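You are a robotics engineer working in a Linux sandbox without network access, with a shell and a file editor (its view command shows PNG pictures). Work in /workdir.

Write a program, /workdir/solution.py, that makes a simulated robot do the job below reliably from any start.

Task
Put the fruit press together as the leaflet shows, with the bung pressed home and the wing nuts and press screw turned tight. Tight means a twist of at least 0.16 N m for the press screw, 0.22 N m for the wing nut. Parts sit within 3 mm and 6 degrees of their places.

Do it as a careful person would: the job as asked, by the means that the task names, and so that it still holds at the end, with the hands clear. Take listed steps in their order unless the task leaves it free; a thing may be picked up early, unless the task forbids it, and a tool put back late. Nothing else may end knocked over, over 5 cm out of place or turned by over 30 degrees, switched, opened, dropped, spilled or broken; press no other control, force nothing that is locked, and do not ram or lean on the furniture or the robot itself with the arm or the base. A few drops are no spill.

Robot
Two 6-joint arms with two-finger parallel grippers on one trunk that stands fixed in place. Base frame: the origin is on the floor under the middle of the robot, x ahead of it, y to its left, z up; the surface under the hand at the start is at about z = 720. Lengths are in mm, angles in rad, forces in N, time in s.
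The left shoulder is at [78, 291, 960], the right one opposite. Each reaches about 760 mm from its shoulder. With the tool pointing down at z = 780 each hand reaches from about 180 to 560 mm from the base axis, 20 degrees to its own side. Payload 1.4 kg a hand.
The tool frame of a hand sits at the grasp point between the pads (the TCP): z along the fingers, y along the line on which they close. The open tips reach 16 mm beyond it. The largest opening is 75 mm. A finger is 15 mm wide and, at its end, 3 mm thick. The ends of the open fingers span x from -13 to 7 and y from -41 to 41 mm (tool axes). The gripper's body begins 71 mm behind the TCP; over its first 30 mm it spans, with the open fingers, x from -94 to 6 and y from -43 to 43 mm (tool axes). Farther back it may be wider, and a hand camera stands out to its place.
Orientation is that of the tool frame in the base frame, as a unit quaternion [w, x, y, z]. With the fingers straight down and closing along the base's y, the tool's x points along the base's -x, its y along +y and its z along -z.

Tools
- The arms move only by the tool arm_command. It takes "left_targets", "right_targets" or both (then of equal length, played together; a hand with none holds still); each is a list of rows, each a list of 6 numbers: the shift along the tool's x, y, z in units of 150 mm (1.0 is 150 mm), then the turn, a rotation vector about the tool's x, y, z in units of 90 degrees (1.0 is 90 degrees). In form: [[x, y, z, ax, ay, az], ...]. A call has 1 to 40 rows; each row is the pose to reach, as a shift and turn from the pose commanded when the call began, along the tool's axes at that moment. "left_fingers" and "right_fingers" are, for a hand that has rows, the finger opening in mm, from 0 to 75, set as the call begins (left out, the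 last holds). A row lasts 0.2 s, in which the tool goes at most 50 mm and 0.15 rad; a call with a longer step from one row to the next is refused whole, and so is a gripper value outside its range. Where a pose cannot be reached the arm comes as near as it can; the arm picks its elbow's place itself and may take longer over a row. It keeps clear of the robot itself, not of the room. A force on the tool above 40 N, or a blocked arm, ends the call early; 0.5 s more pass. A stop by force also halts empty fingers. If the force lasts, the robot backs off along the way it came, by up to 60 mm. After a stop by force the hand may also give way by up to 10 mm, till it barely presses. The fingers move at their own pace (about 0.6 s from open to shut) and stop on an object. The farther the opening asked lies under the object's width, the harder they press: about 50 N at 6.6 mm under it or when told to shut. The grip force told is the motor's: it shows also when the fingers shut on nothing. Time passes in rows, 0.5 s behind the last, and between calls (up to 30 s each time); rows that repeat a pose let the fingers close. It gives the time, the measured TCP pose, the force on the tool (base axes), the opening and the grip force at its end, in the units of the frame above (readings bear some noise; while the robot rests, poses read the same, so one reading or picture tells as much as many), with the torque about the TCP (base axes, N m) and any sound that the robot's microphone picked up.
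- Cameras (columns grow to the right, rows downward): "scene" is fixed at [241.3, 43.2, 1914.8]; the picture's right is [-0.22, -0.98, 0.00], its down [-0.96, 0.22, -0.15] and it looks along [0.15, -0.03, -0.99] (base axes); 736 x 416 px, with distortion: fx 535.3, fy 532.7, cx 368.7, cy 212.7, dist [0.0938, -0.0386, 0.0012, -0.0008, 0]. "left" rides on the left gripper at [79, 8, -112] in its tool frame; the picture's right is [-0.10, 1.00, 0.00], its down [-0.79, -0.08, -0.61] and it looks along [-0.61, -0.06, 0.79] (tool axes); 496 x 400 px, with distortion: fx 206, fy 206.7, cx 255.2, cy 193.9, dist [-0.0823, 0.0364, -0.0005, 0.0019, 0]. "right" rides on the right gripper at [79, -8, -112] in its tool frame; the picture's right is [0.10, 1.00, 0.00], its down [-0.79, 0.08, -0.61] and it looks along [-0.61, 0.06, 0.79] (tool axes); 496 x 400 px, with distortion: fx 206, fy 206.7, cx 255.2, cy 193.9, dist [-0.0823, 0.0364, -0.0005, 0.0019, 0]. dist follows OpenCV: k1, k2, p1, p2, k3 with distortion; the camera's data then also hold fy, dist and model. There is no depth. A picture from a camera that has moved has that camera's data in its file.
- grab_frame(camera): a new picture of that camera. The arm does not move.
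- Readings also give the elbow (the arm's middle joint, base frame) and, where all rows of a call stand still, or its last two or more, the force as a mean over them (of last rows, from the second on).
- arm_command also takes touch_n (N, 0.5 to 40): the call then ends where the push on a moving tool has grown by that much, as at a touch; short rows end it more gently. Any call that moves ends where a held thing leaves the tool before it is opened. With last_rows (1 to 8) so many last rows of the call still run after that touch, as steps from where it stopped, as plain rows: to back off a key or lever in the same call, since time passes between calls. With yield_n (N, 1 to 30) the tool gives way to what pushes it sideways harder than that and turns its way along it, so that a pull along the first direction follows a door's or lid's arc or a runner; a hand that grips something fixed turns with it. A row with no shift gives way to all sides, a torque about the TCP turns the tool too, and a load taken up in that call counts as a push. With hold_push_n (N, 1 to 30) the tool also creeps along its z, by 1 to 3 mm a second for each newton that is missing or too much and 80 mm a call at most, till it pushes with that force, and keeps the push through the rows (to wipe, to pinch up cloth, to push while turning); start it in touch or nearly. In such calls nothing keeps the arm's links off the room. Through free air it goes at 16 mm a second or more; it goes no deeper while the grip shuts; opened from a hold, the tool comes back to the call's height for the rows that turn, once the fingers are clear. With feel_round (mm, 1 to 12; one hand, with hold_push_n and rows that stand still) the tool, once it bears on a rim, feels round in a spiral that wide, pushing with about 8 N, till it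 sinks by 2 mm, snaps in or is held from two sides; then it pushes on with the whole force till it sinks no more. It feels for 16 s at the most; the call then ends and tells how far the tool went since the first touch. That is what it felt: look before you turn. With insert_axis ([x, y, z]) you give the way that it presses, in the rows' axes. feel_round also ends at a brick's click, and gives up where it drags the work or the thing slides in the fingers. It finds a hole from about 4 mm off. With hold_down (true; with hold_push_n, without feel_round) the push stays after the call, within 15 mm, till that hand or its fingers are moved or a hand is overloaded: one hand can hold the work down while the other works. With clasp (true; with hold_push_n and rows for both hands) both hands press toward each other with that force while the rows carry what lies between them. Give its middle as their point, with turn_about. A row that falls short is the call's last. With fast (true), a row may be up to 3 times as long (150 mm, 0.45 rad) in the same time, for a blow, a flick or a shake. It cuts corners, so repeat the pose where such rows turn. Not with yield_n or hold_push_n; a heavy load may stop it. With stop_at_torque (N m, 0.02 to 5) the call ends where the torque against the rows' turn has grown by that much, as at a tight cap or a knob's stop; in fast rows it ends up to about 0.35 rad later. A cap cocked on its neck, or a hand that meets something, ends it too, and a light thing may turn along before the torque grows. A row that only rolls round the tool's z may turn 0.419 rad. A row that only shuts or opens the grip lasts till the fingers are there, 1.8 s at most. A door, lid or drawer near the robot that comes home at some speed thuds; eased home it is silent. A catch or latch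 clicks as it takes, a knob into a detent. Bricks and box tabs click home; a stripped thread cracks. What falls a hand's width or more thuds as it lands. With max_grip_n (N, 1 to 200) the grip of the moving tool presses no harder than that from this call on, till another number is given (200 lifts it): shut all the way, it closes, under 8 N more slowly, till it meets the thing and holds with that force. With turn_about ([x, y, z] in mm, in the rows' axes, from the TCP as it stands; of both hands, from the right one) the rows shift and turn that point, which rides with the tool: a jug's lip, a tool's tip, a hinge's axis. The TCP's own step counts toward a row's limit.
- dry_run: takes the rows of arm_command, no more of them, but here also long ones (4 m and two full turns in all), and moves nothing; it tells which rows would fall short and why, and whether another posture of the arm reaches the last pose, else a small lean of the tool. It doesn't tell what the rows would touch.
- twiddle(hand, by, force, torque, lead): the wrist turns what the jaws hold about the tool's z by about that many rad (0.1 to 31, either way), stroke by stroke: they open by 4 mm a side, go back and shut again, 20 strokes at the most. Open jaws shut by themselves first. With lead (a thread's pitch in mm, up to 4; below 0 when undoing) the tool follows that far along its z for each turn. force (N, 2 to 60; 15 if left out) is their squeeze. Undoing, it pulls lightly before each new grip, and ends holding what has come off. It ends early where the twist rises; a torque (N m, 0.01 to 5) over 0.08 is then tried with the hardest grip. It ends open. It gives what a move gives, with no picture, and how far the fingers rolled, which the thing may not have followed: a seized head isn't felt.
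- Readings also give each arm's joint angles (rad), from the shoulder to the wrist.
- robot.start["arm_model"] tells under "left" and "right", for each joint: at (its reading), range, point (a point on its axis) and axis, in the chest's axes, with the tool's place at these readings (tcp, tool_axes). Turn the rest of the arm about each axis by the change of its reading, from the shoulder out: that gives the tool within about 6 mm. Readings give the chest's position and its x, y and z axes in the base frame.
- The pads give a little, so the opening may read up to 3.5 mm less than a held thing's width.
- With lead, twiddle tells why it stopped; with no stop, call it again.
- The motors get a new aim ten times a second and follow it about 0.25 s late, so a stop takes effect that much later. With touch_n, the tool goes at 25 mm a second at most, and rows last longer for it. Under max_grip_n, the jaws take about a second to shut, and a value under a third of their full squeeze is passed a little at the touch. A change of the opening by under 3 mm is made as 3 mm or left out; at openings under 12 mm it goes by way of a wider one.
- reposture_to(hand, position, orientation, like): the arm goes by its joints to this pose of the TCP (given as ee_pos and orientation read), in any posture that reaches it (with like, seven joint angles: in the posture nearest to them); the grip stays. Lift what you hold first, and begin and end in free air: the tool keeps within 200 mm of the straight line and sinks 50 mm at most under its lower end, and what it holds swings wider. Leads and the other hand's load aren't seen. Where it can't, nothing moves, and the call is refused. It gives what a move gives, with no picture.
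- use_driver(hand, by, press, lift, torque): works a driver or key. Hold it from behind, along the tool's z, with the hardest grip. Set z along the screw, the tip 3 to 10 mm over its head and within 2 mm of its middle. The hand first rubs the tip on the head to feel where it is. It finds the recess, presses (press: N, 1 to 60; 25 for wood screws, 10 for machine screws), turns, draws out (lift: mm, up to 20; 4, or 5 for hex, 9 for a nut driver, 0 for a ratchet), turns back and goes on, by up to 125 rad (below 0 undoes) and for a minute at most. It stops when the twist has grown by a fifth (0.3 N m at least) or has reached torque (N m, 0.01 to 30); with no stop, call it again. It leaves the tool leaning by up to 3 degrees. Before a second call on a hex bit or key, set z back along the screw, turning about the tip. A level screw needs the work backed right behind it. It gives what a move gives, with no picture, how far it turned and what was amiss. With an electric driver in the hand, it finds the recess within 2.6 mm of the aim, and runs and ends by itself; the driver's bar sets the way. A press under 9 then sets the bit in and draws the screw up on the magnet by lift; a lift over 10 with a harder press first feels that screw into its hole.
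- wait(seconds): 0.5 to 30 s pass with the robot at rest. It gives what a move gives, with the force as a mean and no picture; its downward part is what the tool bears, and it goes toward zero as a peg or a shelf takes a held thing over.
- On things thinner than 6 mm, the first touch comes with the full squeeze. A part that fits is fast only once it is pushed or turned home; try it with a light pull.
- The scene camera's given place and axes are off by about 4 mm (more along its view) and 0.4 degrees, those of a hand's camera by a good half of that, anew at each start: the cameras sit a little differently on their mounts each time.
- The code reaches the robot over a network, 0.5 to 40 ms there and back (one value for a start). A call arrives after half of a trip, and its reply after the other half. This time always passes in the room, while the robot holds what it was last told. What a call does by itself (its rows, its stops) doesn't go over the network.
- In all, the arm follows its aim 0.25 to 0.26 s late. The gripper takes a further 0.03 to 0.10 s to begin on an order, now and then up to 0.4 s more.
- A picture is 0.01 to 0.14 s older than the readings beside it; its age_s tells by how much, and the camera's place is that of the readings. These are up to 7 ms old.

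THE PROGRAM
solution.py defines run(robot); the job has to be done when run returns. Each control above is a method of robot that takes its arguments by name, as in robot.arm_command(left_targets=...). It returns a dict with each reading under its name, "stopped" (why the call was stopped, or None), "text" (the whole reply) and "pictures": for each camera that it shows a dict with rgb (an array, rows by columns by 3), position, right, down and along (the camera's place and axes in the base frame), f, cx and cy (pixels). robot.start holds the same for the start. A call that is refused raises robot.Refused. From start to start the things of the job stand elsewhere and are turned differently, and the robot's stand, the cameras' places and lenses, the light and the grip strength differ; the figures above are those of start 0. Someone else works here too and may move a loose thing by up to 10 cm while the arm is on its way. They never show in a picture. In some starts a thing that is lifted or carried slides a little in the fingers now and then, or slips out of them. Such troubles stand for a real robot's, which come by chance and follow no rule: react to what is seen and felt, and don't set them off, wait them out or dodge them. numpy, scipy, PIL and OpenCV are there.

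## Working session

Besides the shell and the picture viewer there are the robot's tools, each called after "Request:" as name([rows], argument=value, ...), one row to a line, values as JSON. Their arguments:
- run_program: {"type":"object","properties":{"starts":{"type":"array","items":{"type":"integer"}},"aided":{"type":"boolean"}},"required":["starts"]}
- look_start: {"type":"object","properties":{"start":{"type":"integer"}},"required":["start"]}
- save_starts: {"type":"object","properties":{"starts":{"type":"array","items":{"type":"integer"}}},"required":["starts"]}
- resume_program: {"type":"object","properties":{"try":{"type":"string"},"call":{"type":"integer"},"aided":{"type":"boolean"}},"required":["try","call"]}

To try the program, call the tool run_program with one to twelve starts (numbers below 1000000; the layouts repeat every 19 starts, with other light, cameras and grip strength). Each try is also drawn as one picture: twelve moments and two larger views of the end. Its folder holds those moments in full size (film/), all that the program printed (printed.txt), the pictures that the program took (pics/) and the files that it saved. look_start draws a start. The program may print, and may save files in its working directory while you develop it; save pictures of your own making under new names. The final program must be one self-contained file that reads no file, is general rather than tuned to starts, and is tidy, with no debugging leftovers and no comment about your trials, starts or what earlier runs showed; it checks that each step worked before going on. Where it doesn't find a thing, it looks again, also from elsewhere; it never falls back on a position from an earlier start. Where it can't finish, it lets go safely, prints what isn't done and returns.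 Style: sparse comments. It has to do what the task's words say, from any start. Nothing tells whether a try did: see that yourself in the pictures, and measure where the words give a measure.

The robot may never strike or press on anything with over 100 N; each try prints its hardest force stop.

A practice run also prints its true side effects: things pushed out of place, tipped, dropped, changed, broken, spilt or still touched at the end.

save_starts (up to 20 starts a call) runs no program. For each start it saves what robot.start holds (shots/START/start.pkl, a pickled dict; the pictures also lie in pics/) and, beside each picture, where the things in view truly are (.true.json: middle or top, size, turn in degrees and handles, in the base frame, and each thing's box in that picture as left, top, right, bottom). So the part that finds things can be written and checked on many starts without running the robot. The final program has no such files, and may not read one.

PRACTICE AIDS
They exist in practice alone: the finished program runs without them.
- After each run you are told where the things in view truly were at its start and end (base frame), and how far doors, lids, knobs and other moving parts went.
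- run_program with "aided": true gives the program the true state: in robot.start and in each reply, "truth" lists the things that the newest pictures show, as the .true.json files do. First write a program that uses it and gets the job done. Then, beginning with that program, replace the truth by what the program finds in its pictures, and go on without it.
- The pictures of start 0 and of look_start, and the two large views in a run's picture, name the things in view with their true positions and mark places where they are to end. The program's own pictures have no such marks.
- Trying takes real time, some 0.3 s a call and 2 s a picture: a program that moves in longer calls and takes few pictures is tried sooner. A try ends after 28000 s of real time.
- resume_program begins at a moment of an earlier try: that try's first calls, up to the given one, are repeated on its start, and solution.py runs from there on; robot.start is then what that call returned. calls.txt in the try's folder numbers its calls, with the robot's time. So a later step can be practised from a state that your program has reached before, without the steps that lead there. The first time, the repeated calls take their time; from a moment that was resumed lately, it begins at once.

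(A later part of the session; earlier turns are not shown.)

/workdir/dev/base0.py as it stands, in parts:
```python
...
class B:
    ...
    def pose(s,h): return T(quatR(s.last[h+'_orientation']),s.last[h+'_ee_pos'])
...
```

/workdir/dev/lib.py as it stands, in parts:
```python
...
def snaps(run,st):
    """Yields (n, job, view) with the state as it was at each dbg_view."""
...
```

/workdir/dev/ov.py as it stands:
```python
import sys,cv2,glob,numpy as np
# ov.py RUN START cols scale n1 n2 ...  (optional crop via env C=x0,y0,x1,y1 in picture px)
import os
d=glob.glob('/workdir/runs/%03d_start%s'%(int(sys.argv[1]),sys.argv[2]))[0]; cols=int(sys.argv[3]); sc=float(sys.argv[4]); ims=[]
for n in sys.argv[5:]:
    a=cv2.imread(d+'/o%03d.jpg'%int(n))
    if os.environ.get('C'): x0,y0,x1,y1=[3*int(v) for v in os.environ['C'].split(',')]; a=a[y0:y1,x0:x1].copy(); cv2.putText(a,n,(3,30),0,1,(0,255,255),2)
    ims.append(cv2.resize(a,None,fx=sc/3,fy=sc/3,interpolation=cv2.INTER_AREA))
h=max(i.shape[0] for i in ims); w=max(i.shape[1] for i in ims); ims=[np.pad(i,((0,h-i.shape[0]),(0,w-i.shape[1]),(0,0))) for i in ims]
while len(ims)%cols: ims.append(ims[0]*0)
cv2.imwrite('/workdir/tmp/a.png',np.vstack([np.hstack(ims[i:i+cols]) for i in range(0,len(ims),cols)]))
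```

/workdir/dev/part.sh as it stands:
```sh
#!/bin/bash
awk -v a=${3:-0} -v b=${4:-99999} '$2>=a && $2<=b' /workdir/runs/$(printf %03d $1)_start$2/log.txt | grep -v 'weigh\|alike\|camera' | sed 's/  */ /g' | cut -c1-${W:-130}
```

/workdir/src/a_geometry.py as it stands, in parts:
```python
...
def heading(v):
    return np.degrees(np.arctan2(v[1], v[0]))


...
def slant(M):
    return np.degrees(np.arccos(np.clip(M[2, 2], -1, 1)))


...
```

```bash
cd /workdir; W=140 dev/part.sh 53 0 885 1200 | grep -v 'try wing\|in hand\|settled\|  off \|at grasp\|on table'; W=140 dev/part.sh 53 0 1880 1960 | grep -v twist
```

```text
550/115 885 PLACED press ram[495.2 106.9 766.5 yaw -0.1 slant 0.5] [-0.03 -0.04 0.59 -0.4 -0.24 0. ] 0.73 57
550/115 885 PLACED press ram[495.2 107.3 770.4 yaw -0.1 slant 0.5] [ 0.03 0.35 4.53 -0.38 -0.35 0. ] 0.33 57
550/115 885 hits 324.54 299.85
551/115 887 SAVE 15 press ram
551/115 887 plan wing nut 5.00 carries 1 left tilts (hd -89 tilt 2) (hd -45 tilt 0) width 11 to [380.0 416.4 724.9 yaw 135.0 slant 36.0]
553/116 890 spot wing nut[408.7 -5.1 728.7 yaw 93.0 slant 90.0] 0.72 86 0.83
555/117 893 spot wing nut[405.2 -5.9 728.7 yaw 92.6 slant 90.0] 0.66 73 0.86
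561/117 900 gap 10.30 11 [ 0.03 -1.24 -1.28]
572/119 919 FIND? wing nut[386.4 424.1 733.5 yaw 122.7 slant 125.0]
574/120 924 FIND wing nut[387.6 423.6 733.5 yaw 121.6 slant 125.0]
574/120 924 plan wing nut 6.85 carries 2 left tilts (hd 32 tilt -0) (hd -60 tilt 35) width 40 to [374.8 425.5 728.4 yaw 30.0 slant 90.0]
576/121 930 spot wing nut[387.7 424.1 733.5 yaw 121.9 slant 125.0] 0.57 77 0.34
578/122 932 spot wing nut[388.0 424.9 733.4 yaw 123.1 slant 125.0] 0.55 79 0.16
584/122 940 gap 38.80 40 [ 1.41 1.23 -0.91]
594/123 958 plan wing nut 3.02 carries 1 left tilts (hd -60 tilt -15) (hd -45 tilt 55) width 40 to [380.0 416.4 722.9 yaw 45.0 slant 20.0]
596/124 961 spot wing nut[374.0 426.9 728.4 yaw 30.9 slant 89.9] 0.64 81 0.32
598/125 964 spot wing nut[374.4 428.0 728.5 yaw 31.4 slant 89.9] 0.63 78 0.83
604/125 971 gap 38.60 40 [ 2.29 0.41 -3.19]
610/126 984 STOPPED stopped in row 5 (left hand): the held thing left the tool; the commanded pose is now the measured one []
614/126 987 FAILED the arm was stopped
616/127 990 FIND? wing nut[393.2 406.9 733.6 yaw 58.9 slant 124.9]
618/128 994 FIND wing nut[390.1 408.2 733.6 yaw 61.3 slant 124.9]
618/128 994 plan wing nut 5.33 carries 1 left tilts (hd 62 tilt 26) (hd -0 tilt 25) width 11 to [400.0 316.4 724.9 yaw 0.0 slant 36.0]
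620/129 999 spot wing nut[390.3 407.7 733.6 yaw 61.7 slant 124.9] 0.65 77 0.86
622/130 1002 spot wing nut[390.6 408.4 733.7 yaw 61.2 slant 124.9] 0.61 77 0.74
632/130 1014 gap 10.20 11 [-0.27 -0.97 -0.43]
640/131 1029 back out 24
644/132 1035 FIND? wing nut[406.4 315.9 720.1 yaw -7.6 slant 0.0]
646/133 1039 FIND wing nut[403.6 317.0 720.1 yaw -7.0 slant 0.0]
646/133 1039 SAVE 16 cross beam
646/133 1039 plan wing nut 6.82 carries 2 right tilts (hd 75 tilt 40) (hd -30 tilt 25) width 11 to [345.2 -94.5 728.4 yaw -30.0 slant 90.0]
649/134 1048 spot wing nut[476.0 -33.6 728.5 yaw 78.7 slant 89.0] 0.57 60 0.85
649/134 1048 FAILED the wing nut lies otherwise
649/134 1048 plan wing nut 4.00 carries 1 right tilts (hd 90 tilt 35) (hd 90 tilt 35) width 25.55 to [309.7 -101.5 728.4 yaw 78.7 slant 89.0
651/135 1053 spot wing nut[477.1 -32.8 728.5 yaw 77.2 slant 89.1] 0.53 63 0.79
653/136 1056 spot wing nut[475.2 -32.7 728.6 yaw 68.1 slant 89.0] 0.61 25 0.59
653/136 1056 FAILED the wing nut lies otherwise
654/136 1059 plan wing nut 4.28 carries 1 right tilts (hd 98 tilt 35) (hd 52 tilt 35) width 30.48 to [335.9 -93.9 729.0 yaw 23.1 slant 89.0]
656/137 1063 spot wing nut[476.1 -31.3 728.6 yaw 76.8 slant 88.9] 0.51 67 0.79
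656/137 1063 FAILED the wing nut lies otherwise
656/137 1063 plan wing nut 6.98 carries 2 right tilts (hd 76 tilt 33) (hd 90 tilt 10) width 11 to [309.5 -103.6 728.4 yaw 90.0 slant 90.0]
658/138 1067 spot wing nut[476.6 -33.4 728.5 yaw 79.9 slant 88.9] 0.61 62 0.86
660/139 1070 spot wing nut[476.1 -34.9 728.5 yaw 78.2 slant 88.9] 0.63 34 0.74
668/139 1079 gap 10.20 11 [-1.52 0.61 -1.41]
678/140 1096 plan wing nut 3.40 carries 1 right tilts (hd -0 tilt -15) (hd -45 tilt 45) width 40 to [320.0 -123.6 724.2 yaw 45.0 slant 30.0]
680/141 1100 spot wing nut[302.2 -103.6 728.3 yaw 87.7 slant 90.0] 0.79 81 0.70
682/142 1103 spot wing nut[301.7 -104.0 728.3 yaw 86.1 slant 90.0] 0.65 79 0.81
686/142 1108 gap 37.80 40 [ 0.02 -0.6 3.68]
688/142 1114 STOPPED stopped in row 10 (right hand): the held thing left the tool; the commanded pose is now the measured one []
688/142 1114 SOUND [('heard', 'thud')]
692/142 1117 FAILED the arm was stopped
693/143 1117 FIND? wing nut[292.5 -195.3 733.5 yaw 44.6 slant 125.0]
695/144 1121 FIND wing nut[295.0 -197.3 733.5 yaw 44.6 slant 125.0]
695/144 1121 plan wing nut 6.58 carries 2 right tilts (hd 45 tilt 51) (hd -30 tilt 50) width 11 to [345.2 -94.5 728.4 yaw -30.0 slant 90.0]
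697/145 1127 spot wing nut[295.0 -201.0 733.5 yaw 45.5 slant 125.0] 0.56 37 0.70
699/146 1130 spot wing nut[295.0 -200.9 733.4 yaw 45.1 slant 125.0] 0.57 76 0.66
703/146 1136 gap 10.30 11 [ 0.34 -1.09 1.28]
713/147 1156 plan wing nut 3.26 carries 1 right tilts (hd 60 tilt 45) (hd 135 tilt -25) width 40 to [320.0 -123.6 722.9 yaw 45.0 slant 20.0]
715/148 1161 spot wing nut[349.0 -98.4 728.3 yaw -29.4 slant 90.1] 0.63 69 0.45
715/148 1161 FAILED the wing nut lies otherwise
715/148 1161 plan wing nut 4.94 carries 1 left tilts (hd -29 tilt 22) (hd -0 tilt 40) width 11 to [360.0 456.4 724.9 yaw 0.0 slant 36.0]
718/149 1171 spot wing nut[349.9 -97.8 728.5 yaw -30.0 slant 90.1] 0.62 81 0.81
720/150 1174 spot wing nut[349.1 -98.3 728.3 yaw -30.0 slant 90.0] 0.72 78 0.57
724/150 1179 gap 10.10 11 [-0.42 0.65 -1.22]
732/151 1195 back out 27
1151/210 1887 STROKE left (hd -13 tilt 45) 40
1153/211 1890 gauge wing nut[494.7 7.6 890.1 yaw 78.2 slant 0.0] 0.55 0.02 1
1155/211 1893 gap 38.80 [-0.98 -1.2 -1.21]
1165/211 1904 STROKE left (hd -12 tilt 40) 16.80
1167/212 1908 gauge wing nut[494.7 7.6 889.9 yaw -8.6 slant 0.0] 0.21 0.16 12
1167/212 1908 FAILED the wing nut is not on its thread
1168/213 1908 try wing nut[526.3 2.0 889.3 yaw 118.3 slant 0.0] 0.04
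1168/213 1908 try wing nut[548.8 9.1 902.7 yaw -47.7 slant 125.0] 0.05
1168/213 1908 try wing nut[537.1 15.0 897.8 yaw -8.8 slant 90.0] 0.13
1168/213 1908 try wing nut[419.4 44.9 897.7 yaw -170.3 slant 90.0] 0.28
1168/213 1908 try wing nut[417.7 59.4 889.3 yaw 80.4 slant 0.0] 0.10
1168/213 1908 try wing nut[494.3 5.4 902.7 yaw -21.2 slant 124.9] 0.09
1168/213 1908 try wing nut[482.3 -12.4 897.7 yaw 77.1 slant 89.9] 0.07
1168/213 1908 try wing nut[424.0 57.7 902.7 yaw 79.0 slant 125.0] 0.12
1168/213 1908 try wing nut[434.2 101.8 889.3 yaw 123.3 slant 0.0] 0.16
1168/213 1908 FIND wing nut[?]
1169/214 1908 FIND wing nut[?]
1170/215 1908 try wing nut[230.4 353.7 728.4 yaw 135.3 slant 90.0] 0.20
1170/215 1908 try wing nut[226.9 360.8 733.5 yaw 116.7 slant 125.0] 0.13
1170/215 1908 try wing nut[578.2 87.9 745.8 yaw 72.4 slant 0.0] 0.41
1170/215 1908 try wing nut[583.2 93.9 759.3 yaw -123.6 slant 125.0] 0.35
1170/215 1908 try wing nut[574.5 126.5 745.8 yaw 104.1 slant 0.0] 0.21
1170/215 1908 try wing nut[571.3 73.3 754.2 yaw -164.1 slant 90.0] 0.13
1170/215 1908 try wing nut[565.9 153.9 745.8 yaw 132.0 slant 0.0] 0.20
1170/215 1908 try wing nut[581.7 127.4 759.3 yaw -106.9 slant 125.0] 0.34
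1170/215 1908 try wing nut[483.5 225.5 897.7 yaw 39.3 slant 90.2] 0.14
1170/215 1908 try wing nut[494.3 206.1 902.8 yaw 176.6 slant 125.0] 0.18
1170/215 1908 try wing nut[511.0 96.5 897.6 yaw -143.1 slant 89.9] 0.47
1170/215 1908 try wing nut[537.4 91.4 889.3 yaw 80.1 slant 0.0] 0.33
1170/215 1908 try wing nut[549.1 107.4 897.7 yaw -88.4 slant 90.0] 0.24
1170/215 1908 try wing nut[542.3 104.0 902.8 yaw -95.5 slant 125.0] 0.24
1170/215 1908 try wing nut[539.3 139.3 897.7 yaw -59.9 slant 90.0] 0.26
1170/215 1908 try wing nut[523.9 144.4 889.3 yaw 125.6 slant 0.0] 0.23
1170/215 1908 try wing nut[538.5 134.5 902.8 yaw -61.3 slant 125.0] 0.22
1170/215 1908 FIND wing nut[?]
1172/216 1918 try wing nut[446.6 194.1 745.8 yaw 104.5 slant 0.0] 0.16
1172/216 1918 try wing nut[436.3 172.7 754.2 yaw -2.7 slant 89.9] 0.15
1172/216 1918 try wing nut[442.3 174.2 759.3 yaw 8.6 slant 125.0] 0.09
1172/216 1918 try wing nut[431.3 39.9 889.2 yaw 100.0 slant 0.0] 0.13
1172/216 1918 try wing nut[430.9 46.3 897.6 yaw 85.7 slant 90.0] 0.25
1172/216 1918 try wing nut[429.9 50.0 902.9 yaw 45.6 slant 124.9] 0.19
1172/216 1918 try wing nut[432.9 26.5 897.8 yaw 95.0 slant 90.0] 0.32
1172/216 1918 FIND wing nut[?]
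1174/217 1921 try wing nut[604.2 72.0 720.0 yaw 5.0 slant 0.0] 0.23
1174/217 1921 try wing nut[585.1 66.4 728.4 yaw 131.5 slant 90.0] 0.22
1174/217 1921 try wing nut[604.5 79.6 733.5 yaw -5.8 slant 125.0] 0.14
1174/217 1921 try wing nut[604.1 72.1 720.0 yaw 5.4 slant 0.0] 0.22
1174/217 1921 try wing nut[613.2 229.2 728.4 yaw -41.9 slant 90.0] 0.32
1174/217 1921 try wing nut[587.0 65.9 728.4 yaw 139.5 slant 90.1] 0.22
1174/217 1921 try wing nut[593.1 216.9 720.0 yaw 91.4 slant 0.0] 0.03
1174/217 1921 try wing nut[608.1 67.7 733.5 yaw -130.7 slant 125.0] 0.21
1174/217 1921 try wing nut[618.6 216.5 733.5 yaw -97.5 slant 125.0] 0.41
1174/217 1921 try wing nut[435.2 184.8 745.8 yaw 87.5 slant 0.0] 0.22
1174/217 1921 try wing nut[444.2 79.1 889.3 yaw 95.7 slant 0.0] 0.15
1174/217 1921 try wing nut[520.2 62.8 889.3 yaw 55.2 slant 0.0] 0.13
1174/217 1921 try wing nut[448.0 38.1 889.3 yaw 84.2 slant 0.0] 0.26
1174/217 1921 try wing nut[442.3 55.6 889.3 yaw 74.6 slant 0.0] 0.21
1174/217 1921 try wing nut[449.6 94.0 897.7 yaw 25.6 slant 90.0] 0.24
1174/217 1921 try wing nut[527.4 56.6 897.7 yaw -119.3 slant 90.0] 0.20
1174/217 1921 try wing nut[442.6 17.6 897.7 yaw 105.7 slant 90.0] 0.20
1174/217 1921 try wing nut[441.2 53.9 897.6 yaw 135.6 slant 90.0] 0.26
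1174/217 1921 try wing nut[515.9 50.2 902.8 yaw 93.9 slant 125.1] 0.19
1174/217 1921 FIND wing nut[?]
1177/218 1933 FIND? wing nut[495.2 7.7 890.4 yaw -9.4 slant 0.0]
1179/219 1939 FIND wing nut[495.2 7.7 890.4 yaw -9.4 slant 0.0]
1179/219 1939 STROKE right (hd 81 tilt 45) 40
1181/220 1946 gauge wing nut[495.2 7.7 890.3 yaw -9.2 slant 0.0] 0.62 0.41 1
1183/220 1949 gap 38.80 [ 1.82 -0.15 -0.32]
```

```bash
cd /workdir/dev; cat snaps.py; ls -la ../runs/053_start5/*.pkl | head -5; cat > t67.py <<'EOF'
from lib import *
for n,h,v in snaps(53,5):
    if 115<n<172:
        out=[]
        for t in h.nuts:
            if t.found and t.holder is None and abs(slant(t.pose)-90)<10: out.append('(%.1f %.1f) yaw %.0f roll %.1f'%(*t.pose[:2,3],heading(t.pose[:3,0]),np.degrees(np.arcsin(t.pose[2,0]))))
        print(n,*out)
EOF
time python3 t67.py
```

```text
# snaps.py RUN START : pickles (view, state) for every dbg_view of a run -> tmp/vRUN_START.pkl
from lib import *
run,st=sys.argv[1:3]; until=int(sys.argv[3]) if len(sys.argv)>3 else 1e9
out=[]
def hook(G,room,v):
    th=room.things; ref=lambda x: None if x is None else x.side if isinstance(x,G['Arm']) else th.index(x)
    out.append(dict(n=DEV['n'],side=v.mount.side,view={k:a for k,a in vars(v).items() if k not in('mount','maps','root','rgb')},rgb=v.rgb.astype(np.float16),
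        things=[(t.local,ref(t.holder)) for t in th],arms=[{k:(ref(a_) if k=='cargo' else a_) for k,a_ in vars(a).items() if k not in('robot','chain','other')} for a in room.arms]))
    out[-1]=pickle.loads(pickle.dumps(out[-1]))
replay(run,st,until,hook); pickle.dump(out,open(f'/workdir/tmp/v{run}_{st}.pkl','wb'))
-rw-r--r-- 1 agent agent 12523 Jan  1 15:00 ../runs/053_start5/s0.pkl
-rw-r--r-- 1 agent agent 12683 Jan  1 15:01 ../runs/053_start5/s1.pkl
-rw-r--r-- 1 agent agent 12685 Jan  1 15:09 ../runs/053_start5/s10.pkl
-rw-r--r-- 1 agent agent 12685 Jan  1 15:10 ../runs/053_start5/s11.pkl
-rw-r--r-- 1 agent agent 12685 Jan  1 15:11 ../runs/053_start5/s12.pklTraceback (most recent call last):
  File "/workdir/dev/snaps.py", line 10, in <module>
    replay(run,st,until,hook); pickle.dump(out,open(f'/workdir/tmp/v{run}_{st}.pkl','wb'))
    ~~~~~~^^^^^^^^^^^^^^^^^^^
  File "/workdir/dev/lib.py", line 42, in replay
    R=Replay(run,st,until); G['DEV']=DEV; DEV['log']=io.StringIO(); G['Tap']=lambda r:r; G['save_state']=lambda h,*a:G.update(H=h)
  File "/workdir/dev/lib.py", line 15, in __init__
    s.f=open(folder(run,start)+'/tape.pkl','rb'); s.start=pickle.load(s.f); s.until=until; DEV.update(n=0,calls=0,t=0.)
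        ~~~~^^^^^^^^^^^^^^^^^^^^^^^^^^^^^^^^^^^^
FileNotFoundError: [Errno 2] No such file or directory: '/workdir/runs/053_start5/tape.pkl'
Traceback (most recent call last):
  File "/workdir/dev/t67.py", line 2, in <module>
    for n,h,v in snaps(53,5):
                 ~~~~~^^^^^^
  File "/workdir/dev/lib.py", line 55, in snaps
    h=job(run,st); th=h.room.things; ref=lambda x: None if x is None else getattr(h,x) if isinstance(x,str) else th[x]
  File "/workdir/dev/lib.py", line 48, in job
    h=Job(Replay(run,st))
          ~~~~~~^^^^^^^^
  File "/workdir/dev/lib.py", line 15, in __init__
    s.f=open(folder(run,start)+'/tape.pkl','rb'); s.start=pickle.load(s.f); s.until=until; DEV.update(n=0,calls=0,t=0.)
        ~~~~^^^^^^^^^^^^^^^^^^^^^^^^^^^^^^^^^^^^
FileNotFoundError: [Errno 2] No such file or directory: '/workdir/runs/053_start5/tape.pkl'

real	0m1.457s
user	0m0.910s
sys	0m0.246s
```

```bash
cd /workdir; ls -la runs/*/tape.pkl 2>/dev/null | awk '{print $5/1e6, $9}' | tr '\n' ';' | cut -c1-2500; echo; ls shots; ls tmp/*.pkl | tr '\n' ' '; cat dev/debug.py
```

```text
9.11572 runs/011_start10/tape.pkl;9.12777 runs/011_start2/tape.pkl;9.14351 runs/011_start7/tape.pkl;9.13436 runs/011_start8/tape.pkl;9.03028 runs/012_start2/tape.pkl;9.0613 runs/013_start8/tape.pkl;10.2288 runs/014_start2/tape.pkl;13.2403 runs/015_start2/tape.pkl;10.2274 runs/016_start2/tape.pkl;26.8794 runs/017_start2/tape.pkl;2.56726 runs/018_start2/tape.pkl;2.56729 runs/018_start7/tape.pkl;13.2587 runs/019_start12/tape.pkl;39.0864 runs/019_start2/tape.pkl;2.53767 runs/020_start3/tape.pkl;2.54048 runs/020_start6/tape.pkl;2.53956 runs/020_start9/tape.pkl;38.6611 runs/021_start2/tape.pkl;21.1081 runs/022_start0/tape.pkl;21.1228 runs/022_start1/tape.pkl;23.5839 runs/022_start3/tape.pkl;21.7225 runs/022_start4/tape.pkl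;19.3138 runs/022_start5/tape.pkl;22.9955 runs/022_start6/tape.pkl;25.4211 runs/023_start10/tape.pkl;21.7163 runs/023_start11/tape.pkl;23.5451 runs/023_start13/tape.pkl;21.1106 runs/023_start7/tape.pkl;21.7184 runs/023_start8/tape.pkl;24.1199 runs/023_start9/tape.pkl;21.1134 runs/024_start14/tape.pkl;27.1202 runs/024_start15/tape.pkl;28.3215 runs/024_start16/tape.pkl;0.003604 runs/025_start15/tape.pkl;6.33643 runs/026_start15/tape.pkl;5.74611 runs/027_start15/tape.pkl;9.29534 runs/028_start15/tape.pkl;2.72994 runs/029_start15/tape.pkl;3.33093 runs/030_start15/tape.pkl;3.97015 runs/031_start15/tape.pkl;18.3044 runs/032_start15/tape.pkl;19.2283 runs/033_start15/tape.pkl;2.11838 runs/034_start15/tape.pkl;5.7643 runs/035_start15/tape.pkl;5.75194 runs/036_start15/tape.pkl;3.33253 runs/037_start15/tape.pkl;8.26855 runs/038_start15/tape.pkl;3.44962 runs/039_start15/tape.pkl;7.59242 runs/040_start15/tape.pkl;31.9881 runs/041_start10/tape.pkl;38.1187 runs/041_start11/tape.pkl;16.292 runs/041_start2/tape.pkl;37.7596 runs/041_start6/tape.pkl;9.03023 runs/041_start7/tape.pkl;15.7053 runs/042_start1/tape.pkl;16.3259 runs/042_start6/tape.pkl;10.8257 runs/042_start7/tape.pkl;19.0754 runs/045_start12/tape.pkl;35.833 runs/045_start5/tape.pkl;25.997 runs/045_start8/tape.pkl;10.2474 runs/046_start13/tape.pkl;10.8398 runs/046_start18/tape.pkl;10.7773 runs/047_start18/tape.pkl;

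0
1
10
11
12
13
14
15
16
17
18
2
3
4
5
6
7
8
9
tmp/cams44_10.pkl tmp/cams44_11.pkl tmp/cams44_15.pkl tmp/cams44_3.pkl tmp/cams45_0.pkl tmp/cams45_4.pkl tmp/cams45_8.pkl tmp/cams45_9.pkl tmp/cams46_12.pkl tmp/cams46_13.pkl tmp/cams46_14.pkl tmp/cams46_5.pkl tmp/cams46_8.pkl tmp/meas.pkl tmp/s2.pkl tmp/s21_12_481.pkl tmp/s7.pkl tmp/s8.pkl tmp/survey0.pkl tmp/survey1.pkl tmp/survey10.pkl tmp/survey11.pkl tmp/survey12.pkl tmp/survey13.pkl tmp/survey14.pkl tmp/survey15.pkl tmp/survey16.pkl tmp/survey17.pkl tmp/survey18.pkl tmp/survey2.pkl tmp/survey3.pkl tmp/survey4.pkl tmp/survey5.pkl tmp/survey6.pkl tmp/survey7.pkl tmp/survey8.pkl tmp/survey9.pkl tmp/v17.pkl tmp/v22_0.pkl tmp/v22_1.pkl tmp/v22_3.pkl tmp/v22_4.pkl tmp/v22_5.pkl tmp/v22_6.pkl tmp/v45_12.pkl tmp/v6.pkl 

import pickle, time, os, sys
np.set_printoptions(precision=2, suppress=True, linewidth=200)
DEV = dict(n=0, calls=0, t=0.0, live=True)
def fmt(a):
    if isinstance(a, (float, np.floating)): return "%.2f" % a
    if isinstance(a, np.ndarray) and a.shape == (4, 4): return "[%.1f %.1f %.1f yaw %.1f slant %.1f]" % (*a[:3, 3], heading(a[:3, 0]), slant(a))
    if isinstance(a, np.ndarray): return str(a).replace("\n", "")
    if isinstance(a, Thing): return a.part.name + (fmt(a.pose) if a.found else "[?]")
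    if isinstance(a, Arm): return a.side
    if isinstance(a, Hands): return " ".join(fmt(t) for t in a.room.things if t.part.name != "stave") + "".join("\n  %s %s" % (m.side, fmt(m.errors * np.repeat([1, 57.3, 1, 57.3], [3, 8, 3, 3]))) for m in a.arms)
    return str(a)
def dbg_quiet(on): DEV['quiet'] = on
def dbg(*a):
    if DEV.get('quiet'): return
    print("%d/%d %.0f" % (DEV["calls"], DEV["n"], DEV["t"]), *map(fmt, a), flush=True, file=DEV.get("log") or sys.stdout)
def overlay(room, v, sc=2, at=None, half=40, text="", things=None, balls=False):
    im = cv2.resize(v.rgb[:, :, ::-1].clip(0, 255).astype(np.uint8), None, fx=sc, fy=sc, interpolation=cv2.INTER_CUBIC)
    P = room.outline(v, room.known() if things is None else things)[0]
    for p in (v.project(P) + .5) * sc - .5: cv2.circle(im, tuple(np.round(p * 8).astype(int)), 6 if sc < 3 else 8, (0, 255, 0), -1, cv2.LINE_AA, 3)
    if balls:
        for b in v.balls:
            if b[2] > 20: cv2.circle(im, tuple(((v.project(carry(v.pose, b[:3])) + .5) * sc).astype(int)), int(b[3] / b[2] * v.focal[0] * sc), (255, 200, 0), 1)
    if at is not None: im = cv2.getRectSubPix(im, (2 * half * sc, 2 * half * sc), tuple((v.project(np.array(at, float)) + .5) * sc))
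    if v.mount.side != "scene": im = im[::-1, ::-1]
    im = np.ascontiguousarray(im); cv2.putText(im, str(text), (3, 18), 0, .6, (0, 255, 255), 1); return im
def dbg_view(room, v, text=""):
    cv2.imwrite(DEV.get("dir", ".") + "/o%03d.jpg" % getattr(v, "n", DEV["n"]), overlay(room, v, 3, text="%d %s" % (getattr(v, "n", DEV["n"]), text)), [1, 88])
class Tap:
    """Records every call and reply, for replay."""
    def __init__(s, robot):
        s.robot, s.start, s.Refused = robot, robot.start, robot.Refused
        DEV["log"] = open("log.txt", "w")
        s.f = open("tape.pkl", "wb"); pickle.dump(robot.start, s.f)
    def __getattr__(s, name):
        def call(**k):
            r = getattr(s.robot, name)(**k)
            DEV["calls"] += 1; DEV["n"] += name == "grab_frame"; DEV["t"] = r.get("time", DEV["t"])
            keep = dict(r) if name == "grab_frame" else {a: b for a, b in r.items() if a != "pictures"}
            pickle.dump((name, k, keep), s.f); s.f.flush()
            if r.get("stopped") or any("reach" in a for a in r): dbg("STOPPED", r.get("stopped"), [b for a, b in r.items() if "reach" in a])
            snd = [(a, b) for a, b in r.items() if "sound" in a or "heard" in a]
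            if snd: dbg("SOUND", snd)
            return r
        return call
def tilt_of(M): return "(hd %.0f tilt %.0f)" % (heading(np.cross(M[:3, 1], UP)), np.degrees(np.arctan2(M[2, 0], -M[2, 2]) * -1))
def save_state(h, name):
    th = h.room.things; ref = lambda x: None if x is None else x.side if isinstance(x, Arm) else th.index(x)
    pickle.dump(dict(things=[(t.local, ref(t.holder)) for t in th], scene=(h.scene.errors, h.scene.doubt), tone=h.scene.tone, dev={k: DEV[k] for k in ("n", "calls", "t")},
        arms=[{k: (ref(v) if k == "cargo" else v) for k, v in vars(a).items() if k not in ("robot", "chain", "other")} for a in h.arms],
        extra={k: v for k, v in vars(h).items() if k in ("spots",)}), open(name, "wb"))
def load_state(h, name):
    S = pickle.load(open(name, "rb")); th = h.room.things
    ref = lambda x: None if x is None else getattr(h, x) if isinstance(x, str) else th[x]
    for t, (l, o) in zip(th, S["things"]): t.local, t.holder = l, ref(o)
    h.room.area = WORK_AREA[:2] + around(h.base.middle, 510)[2:]
    h.scene.errors, h.scene.doubt = S["scene"]; h.scene.tone = S.get("tone", np.float32([4.8,4.6,4.4])); DEV.update(S["dev"]); vars(h).update(S["extra"])
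    for a, d in zip(h.arms, S["arms"]): vars(a).update(d); a.cargo = ref(a.cargo); a.tone = np.float32([4.8,4.6,4.4]) if a.tone is None else a.tone
def dbg_weigh(a, path, travelled, free):
    if a.cargo and free and travelled[1:4].all():
        u = a.strain(path, carry(a.cargo.local, a.cargo.part.middle), UP)[-1]; s = (path[-1] - a.q + a.sag) * travelled
        dbg("  weigh", a.cargo.part.name, a.cargo.part.weight + u @ s / (u @ u), "short", np.degrees(path[-1] - a.q), "sag", np.degrees(a.sag))
def resume(robot, origin, state=None):
    """origin: folder of the try that began at the start; state: pickle path."""
    t = Tap(robot)
    if "arm_model" not in t.start or "pictures" not in t.start or len(t.start["pictures"]) < 3:
        t.start = pickle.load(open('/workdir/runs/%s/tape.pkl' % origin, 'rb'))
        t.f.seek(0); t.f.truncate(); pickle.dump(t.start, t.f)
    h = Job(t); load_state(h, '/workdir/runs/' + state); return h
def dbg_save(h, name):
    if name == 'survey': DEV['k'] = 0; return save_state(h, 'survey.pkl')
    dbg('SAVE', DEV['k'], name); save_state(h, 's%d.pkl' % DEV['k']); DEV['k'] += 1
def carry_on(h, k0, skip=()):
    """Runs the steps after s<k0>.pkl."""
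    DEV['k'] = k0 + 1
    try:
        for k, (name, *step) in enumerate(h.steps()):
            if k > k0:
                if name not in skip: h.attempt(*step)
                dbg_save(h, name)
        print('done')
    except Failed as e: print(e)
    h.clear_off()
```

```bash
cd /workdir/dev; C=170,170,330,330 python3 ov.py 53 5 4 3 135 136 137 138 140 144 145 150
```

```text
(no output)
```

View /workdir/tmp/a.png

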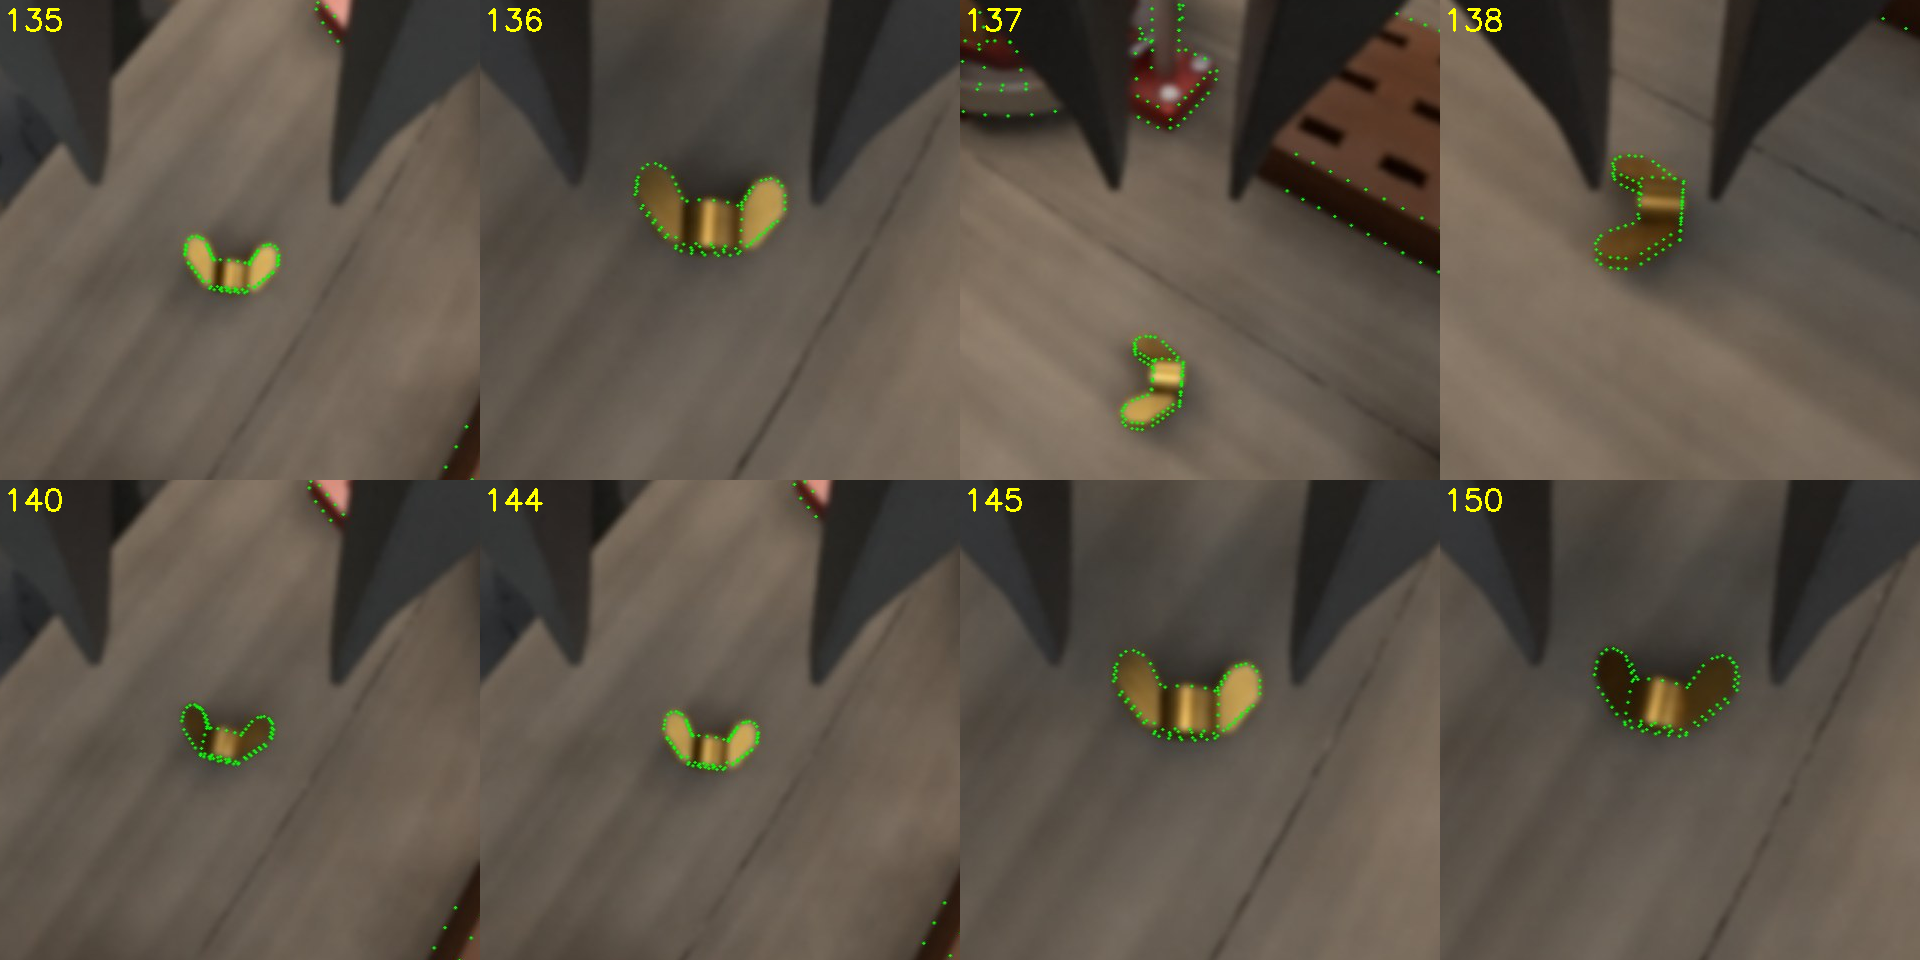

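```bash
cd /workdir; wc -l src/*.py; cat src/j_steps.py
```

```text
   146 src/a_geometry.py
    82 src/b_kinematics.py
   343 src/c_shape.py
   273 src/d_arm.py
   460 src/e_vision.py
   302 src/f_plan.py
   277 src/g_job.py
   342 src/h_carry.py
   205 src/i_turn.py
   202 src/j_steps.py
  2632 total


# ---------------------------------------------------------------- the leaflet's steps

STAGES = ["bung", "strainer disc", "basket cage", "staves", "press ram", "cross beam", "wing nuts", "press screw"]


def upright_hand(arm, tools):
    return np.maximum(np.degrees(np.arccos(np.clip(-tools[:, 2, 2], -1, 1))) - 45, 0) / 15


class Job(Turner):
    def fit_bung(self):
        self.need(self.bung)
        goals = [Stop(pose(rz(yaw), (DRAIN, 0, FLOOR - 7.2)), self.base, 7.2) for yaw in (0, 120, 240)]
        arm, stop, goal = self.bring(self.bung, goals, self.planner.lay_downs(self.bung))
        snapped = self.press(arm, self.enter(arm, stop, goal))
        self.release(arm, stop, snapped)
        if not snapped:
            raise Failed("the bung doesn't snap home")

    def fit_strainer(self):
        self.place(self.strainer, [Stop(pose(rz(yaw), (0, 0, FLOOR)), self.base, 18) for yaw in (0, 120, 240)])

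    def fit_cage(self):
        """Takes the cage down a little off centre, to clear the bung, and then onto the pins."""
        goals = [Stop(pose(rz(yaw), (0, 0, FLOOR)), self.base, 25) for yaw in (90, -90)]
        if any(goal.holds(self.cage) for goal in goals):
            return
        arm, stop, goal = self.bring(self.cage, goals)
        aside = pose(p=3.5 * self.base.pose[:3, 0]) @ goal
        arm.settle(shift(z=stop.entry + HOVER) @ aside, 0.7, arm.foot)
        arm.line(shift(z=20) @ aside, 5, free=False)
        arm.settle(shift(z=20) @ goal, 0.7, arm.foot, 2, free=False)
        dbg("  past bung", arm.miss(goal, arm.foot))
        self.lower(arm, goal, 17)
        self.release(arm, stop)

    def slot_order(self):
        """The slots that take a stave by its narrow sides come first, while there is room beside them."""
        way = unit((self.cage.middle - self.right.chain.shoulder)[:2])
        along = [(self.cage.pose @ slot)[:2, 0] @ way for slot in SLOTS]
        return [SLOTS[k] for k in np.argsort([-abs(a) - 0.01 * a for a in along])]

    def pick_end(self, stave, plan):
        """Takes that end of a fallen stave for its top which gives the better plan."""
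        ends, costs = [stave.pose, stave.pose @ pose(ry(180), 98 * UP)], []
        for stave.local in ends:
            costs.append((plan() or [NO_WAY])[0])
        stave.local = ends[np.argmin(costs)]

    def fit_stave(self, slot):
        seat = self.cage.pose @ slot
        goals = [Stop(shift(z=drop) @ slot @ pose(rz(yaw)), self.cage, 72 - drop, seat @ pose(rz(yaw)), cost, 6)
                 for drop, cost in ((0, 0), (8, 0.3), (18, 1.5)) for yaw in (0, 180)]
        staves = [stave for stave in self.staves if stave.found]
        loose = [stave for stave in staves if stave.holder is not self.cage or np.linalg.norm((stave.pose - seat)[:2, 3]) < 10]
        if not loose:
            self.need(next(stave for stave in self.staves if not stave.found))
        pockets = [Stop(pocket, self.rack, 25) for pocket in POCKETS
                   if all(np.linalg.norm((self.rack.pose @ pocket - stave.pose)[:3, 3]) > 15 for stave in loose)]
        for stave in sorted(loose, key=lambda stave: (stave.holder is None, stave.holder is not self.cage)):
            if stave.holder is not self.rack:
                middles = pockets + (self.planner.set_downs(stave) if slant(stave.resting) > 45 else [])
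                if stave.holder is None:
                    self.pick_end(stave, lambda: self.planner.plan(stave, goals, middles, upright_hand))
                return self.place(stave, goals, middles, upright_hand)
        dbg("SLOT", heading(seat[:3, 0]))
        dbg_quiet(True)
        for middles in ([], pockets):
            plans = [self.planner.plan(stave, goals, middles, upright_hand) for stave in loose]
            costs = [plan[0] if plan else NO_WAY for plan in plans]
            if min(costs) < 4.6:
                break
        dbg_quiet(False)
        far = [np.linalg.norm(stave.middle - self.right.chain.shoulder) for stave in loose]
        self.place(loose[np.argmin(costs - 0.004 * np.array(far))], goals, pockets, upright_hand)

    def fit_ram(self):
        """Lowers the ram into the basket. It has play there, and is shifted till it stands in the middle."""
        ram, goals = self.ram, [Stop(pose(rz(yaw), (0, 0, FLOOR + 20)), self.base, 78) for yaw in (0, 120, 240)]
        self.need(ram)
        if ram.holder is self.base:
            plan = self.planner.plan(ram, goals)
            if plan is None:
                raise Failed("no way to take the press ram")
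            _, arm, grasp, width, stop = plan
            self.grip(arm, ram, grasp, width)
        else:
            arm, stop, goal = self.bring(ram, goals)
            self.lower(arm, shift(z=7) @ goal, stop.entry - 7)
        goal = self.sight(arm, stop)
        for tries_left in range(4, -1, -1):
            arm.settle(shift(z=4) @ goal, 0.6, arm.foot)
            arm.line(goal, 4, free=False)
            arm.settle(goal, 0.7, arm.foot, 2, free=False)
            arm.relax(arm.held_gap + 12)
            arm.cargo, error = None, (ram.pose - stop.where)[:3, 3] * [1, 1, 0]
            ram.put(pose(p=error) @ stop.where)
            view = self.look(arm, self.base)
            self.room.choose([view], ram, pose(p=grid(span(4, 1), span(4, 1), [0])) @ stop.where, 1.0)
            self.room.adjust([view], {ram: spread(2, 2, 0.3)})
            ram.put(ram.pose, self.base)
            dbg("  ram at", error, (ram.pose - stop.where)[:3, 3], *self.room.agreement([view], ram))
            dbg_view(self.room, view)
            if np.linalg.norm((ram.pose - stop.where)[:2, 3]) < (1.3 if tries_left > 1 else 2) or not tries_left:
                break
            arm.relax(0)
            ram.hand_to(arm, inv(arm.pose) @ ram.pose)
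            arm.cargo, goal = ram, stop.where @ inv(ram.local)
        arm.line(shift(z=35) @ arm.pose, 8, free=False)
        self.check(self.look(arm, self.base), ram, stop.entry)
        arm.line(shift(z=55) @ arm.pose, 20, free=False)
        if np.linalg.norm((ram.pose - stop.where)[:2, 3]) > 2.5:
            raise Failed("the press ram is off centre")

    def stand_nut(self, nut):
        """Stands a nut on its foot in the open. Let go at a slant, it tips onto its foot."""
        for _ in range(6):
            self.need(nut)
            if slant(nut.resting) < 10:
                return
            goals = [Stop(place @ pose(rx(side * lean), 8.4 * np.sin(np.radians(lean)) * UP), None, 0, place, cost, spare)
                     for place in self.planner.free_places(nut, np.eye(4)) for side in (-1, 1)
                     for lean, cost, spare in ((0, 0, 12), (20, 0.25, 12), (30, 0.55, 12), (36, 1.5, 4.5))]
            self.place(nut, goals, self.planner.lay_downs(nut))
            nut.lose()
            self.find()
        raise Failed("the wing nut doesn't stand")

    def fit_beam(self):
        self.place(self.beam, [Stop(pose(rz(yaw), (0, 0, SHOULDER)), self.base, STUD_TOP - SHOULDER, peek=(-45, 0, 0))
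                               for yaw in (90, -90)])

    def fit_nut(self, side):
        """Winds a nut onto the stud on this side; the two nuts are alike."""
        def order(nut):
            if not nut.found:
                return 2, 0
            if nut.holder is self.base:
                return (-2 if side * nut.local[1, 3] > 0 else 3), 0
            return -(nut.holder in self.arms), np.linalg.norm(nut.middle - goals[0].where[:3, 3])

        goals = [Stop(pose(rz(yaw), (0, side * POST, STUD_TOP - 11)), self.base, 11) for yaw in range(0, 360, 15)]
        nut = min(self.nuts, key=order)
        self.need(nut)
        if nut.holder is not self.base:
            self.stand_nut(nut)
            arm, stop, goal = self.bring(nut, goals, self.planner.set_downs(nut), upright_hand)
            self.enter(arm, stop, goal)
            self.release(arm, stop)
        self.wind(nut, TABLE + BEAM_TOP)

    def fit_screw(self):
        if self.screw.holder is not self.base:
            goals = [Stop(pose(rz(yaw), (0, 0, SHOULDER - 10.5)), self.base, 36.5) for yaw in range(0, 360, 15)]
            arm, stop, goal = self.bring(self.screw, goals, (), upright_hand)
            self.enter(arm, stop, goal)
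            self.release(arm, stop)
        self.crank(self.screw, TABLE + FLOOR + 108)

    def steps(self):
        """What is to be done, in the leaflet's order: the stage, a step and its details."""
        yield "bung", self.fit_bung
        yield "strainer disc", self.fit_strainer
        yield "basket cage", self.fit_cage
        for slot in self.slot_order():
            yield "staves", self.fit_stave, slot
        yield "press ram", self.fit_ram
        for nut in self.nuts:
            yield "cross beam", self.stand_nut, nut
        yield "cross beam", self.fit_beam
        for side in (1, -1):
            yield "wing nuts", self.fit_nut, side
        yield "press screw", self.fit_screw

    def clear_off(self):
        """Puts back whatever is still held, and takes the hands away."""
        for _ in range(3):
            try:
                self.withdraw()
                for arm in self.arms:
                    if arm.cargo:
                        self.put_aside(arm)
                    self.park(arm)
                return
            except Failed as why:
                print(f"While clearing off, {why}.")


def run(robot):
    job, stage = Job(robot), STAGES[0]
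    try:
        job.survey()
        dbg_save(job, "survey")
        for stage, *step in job.steps():
            job.attempt(*step)
            dbg_save(job, stage)
        print("The press is put together.")
    except Failed as why:
        print(f"Stopped, as {why}. Not done: {', '.join(STAGES[STAGES.index(stage):])}.")
    job.clear_off()
```

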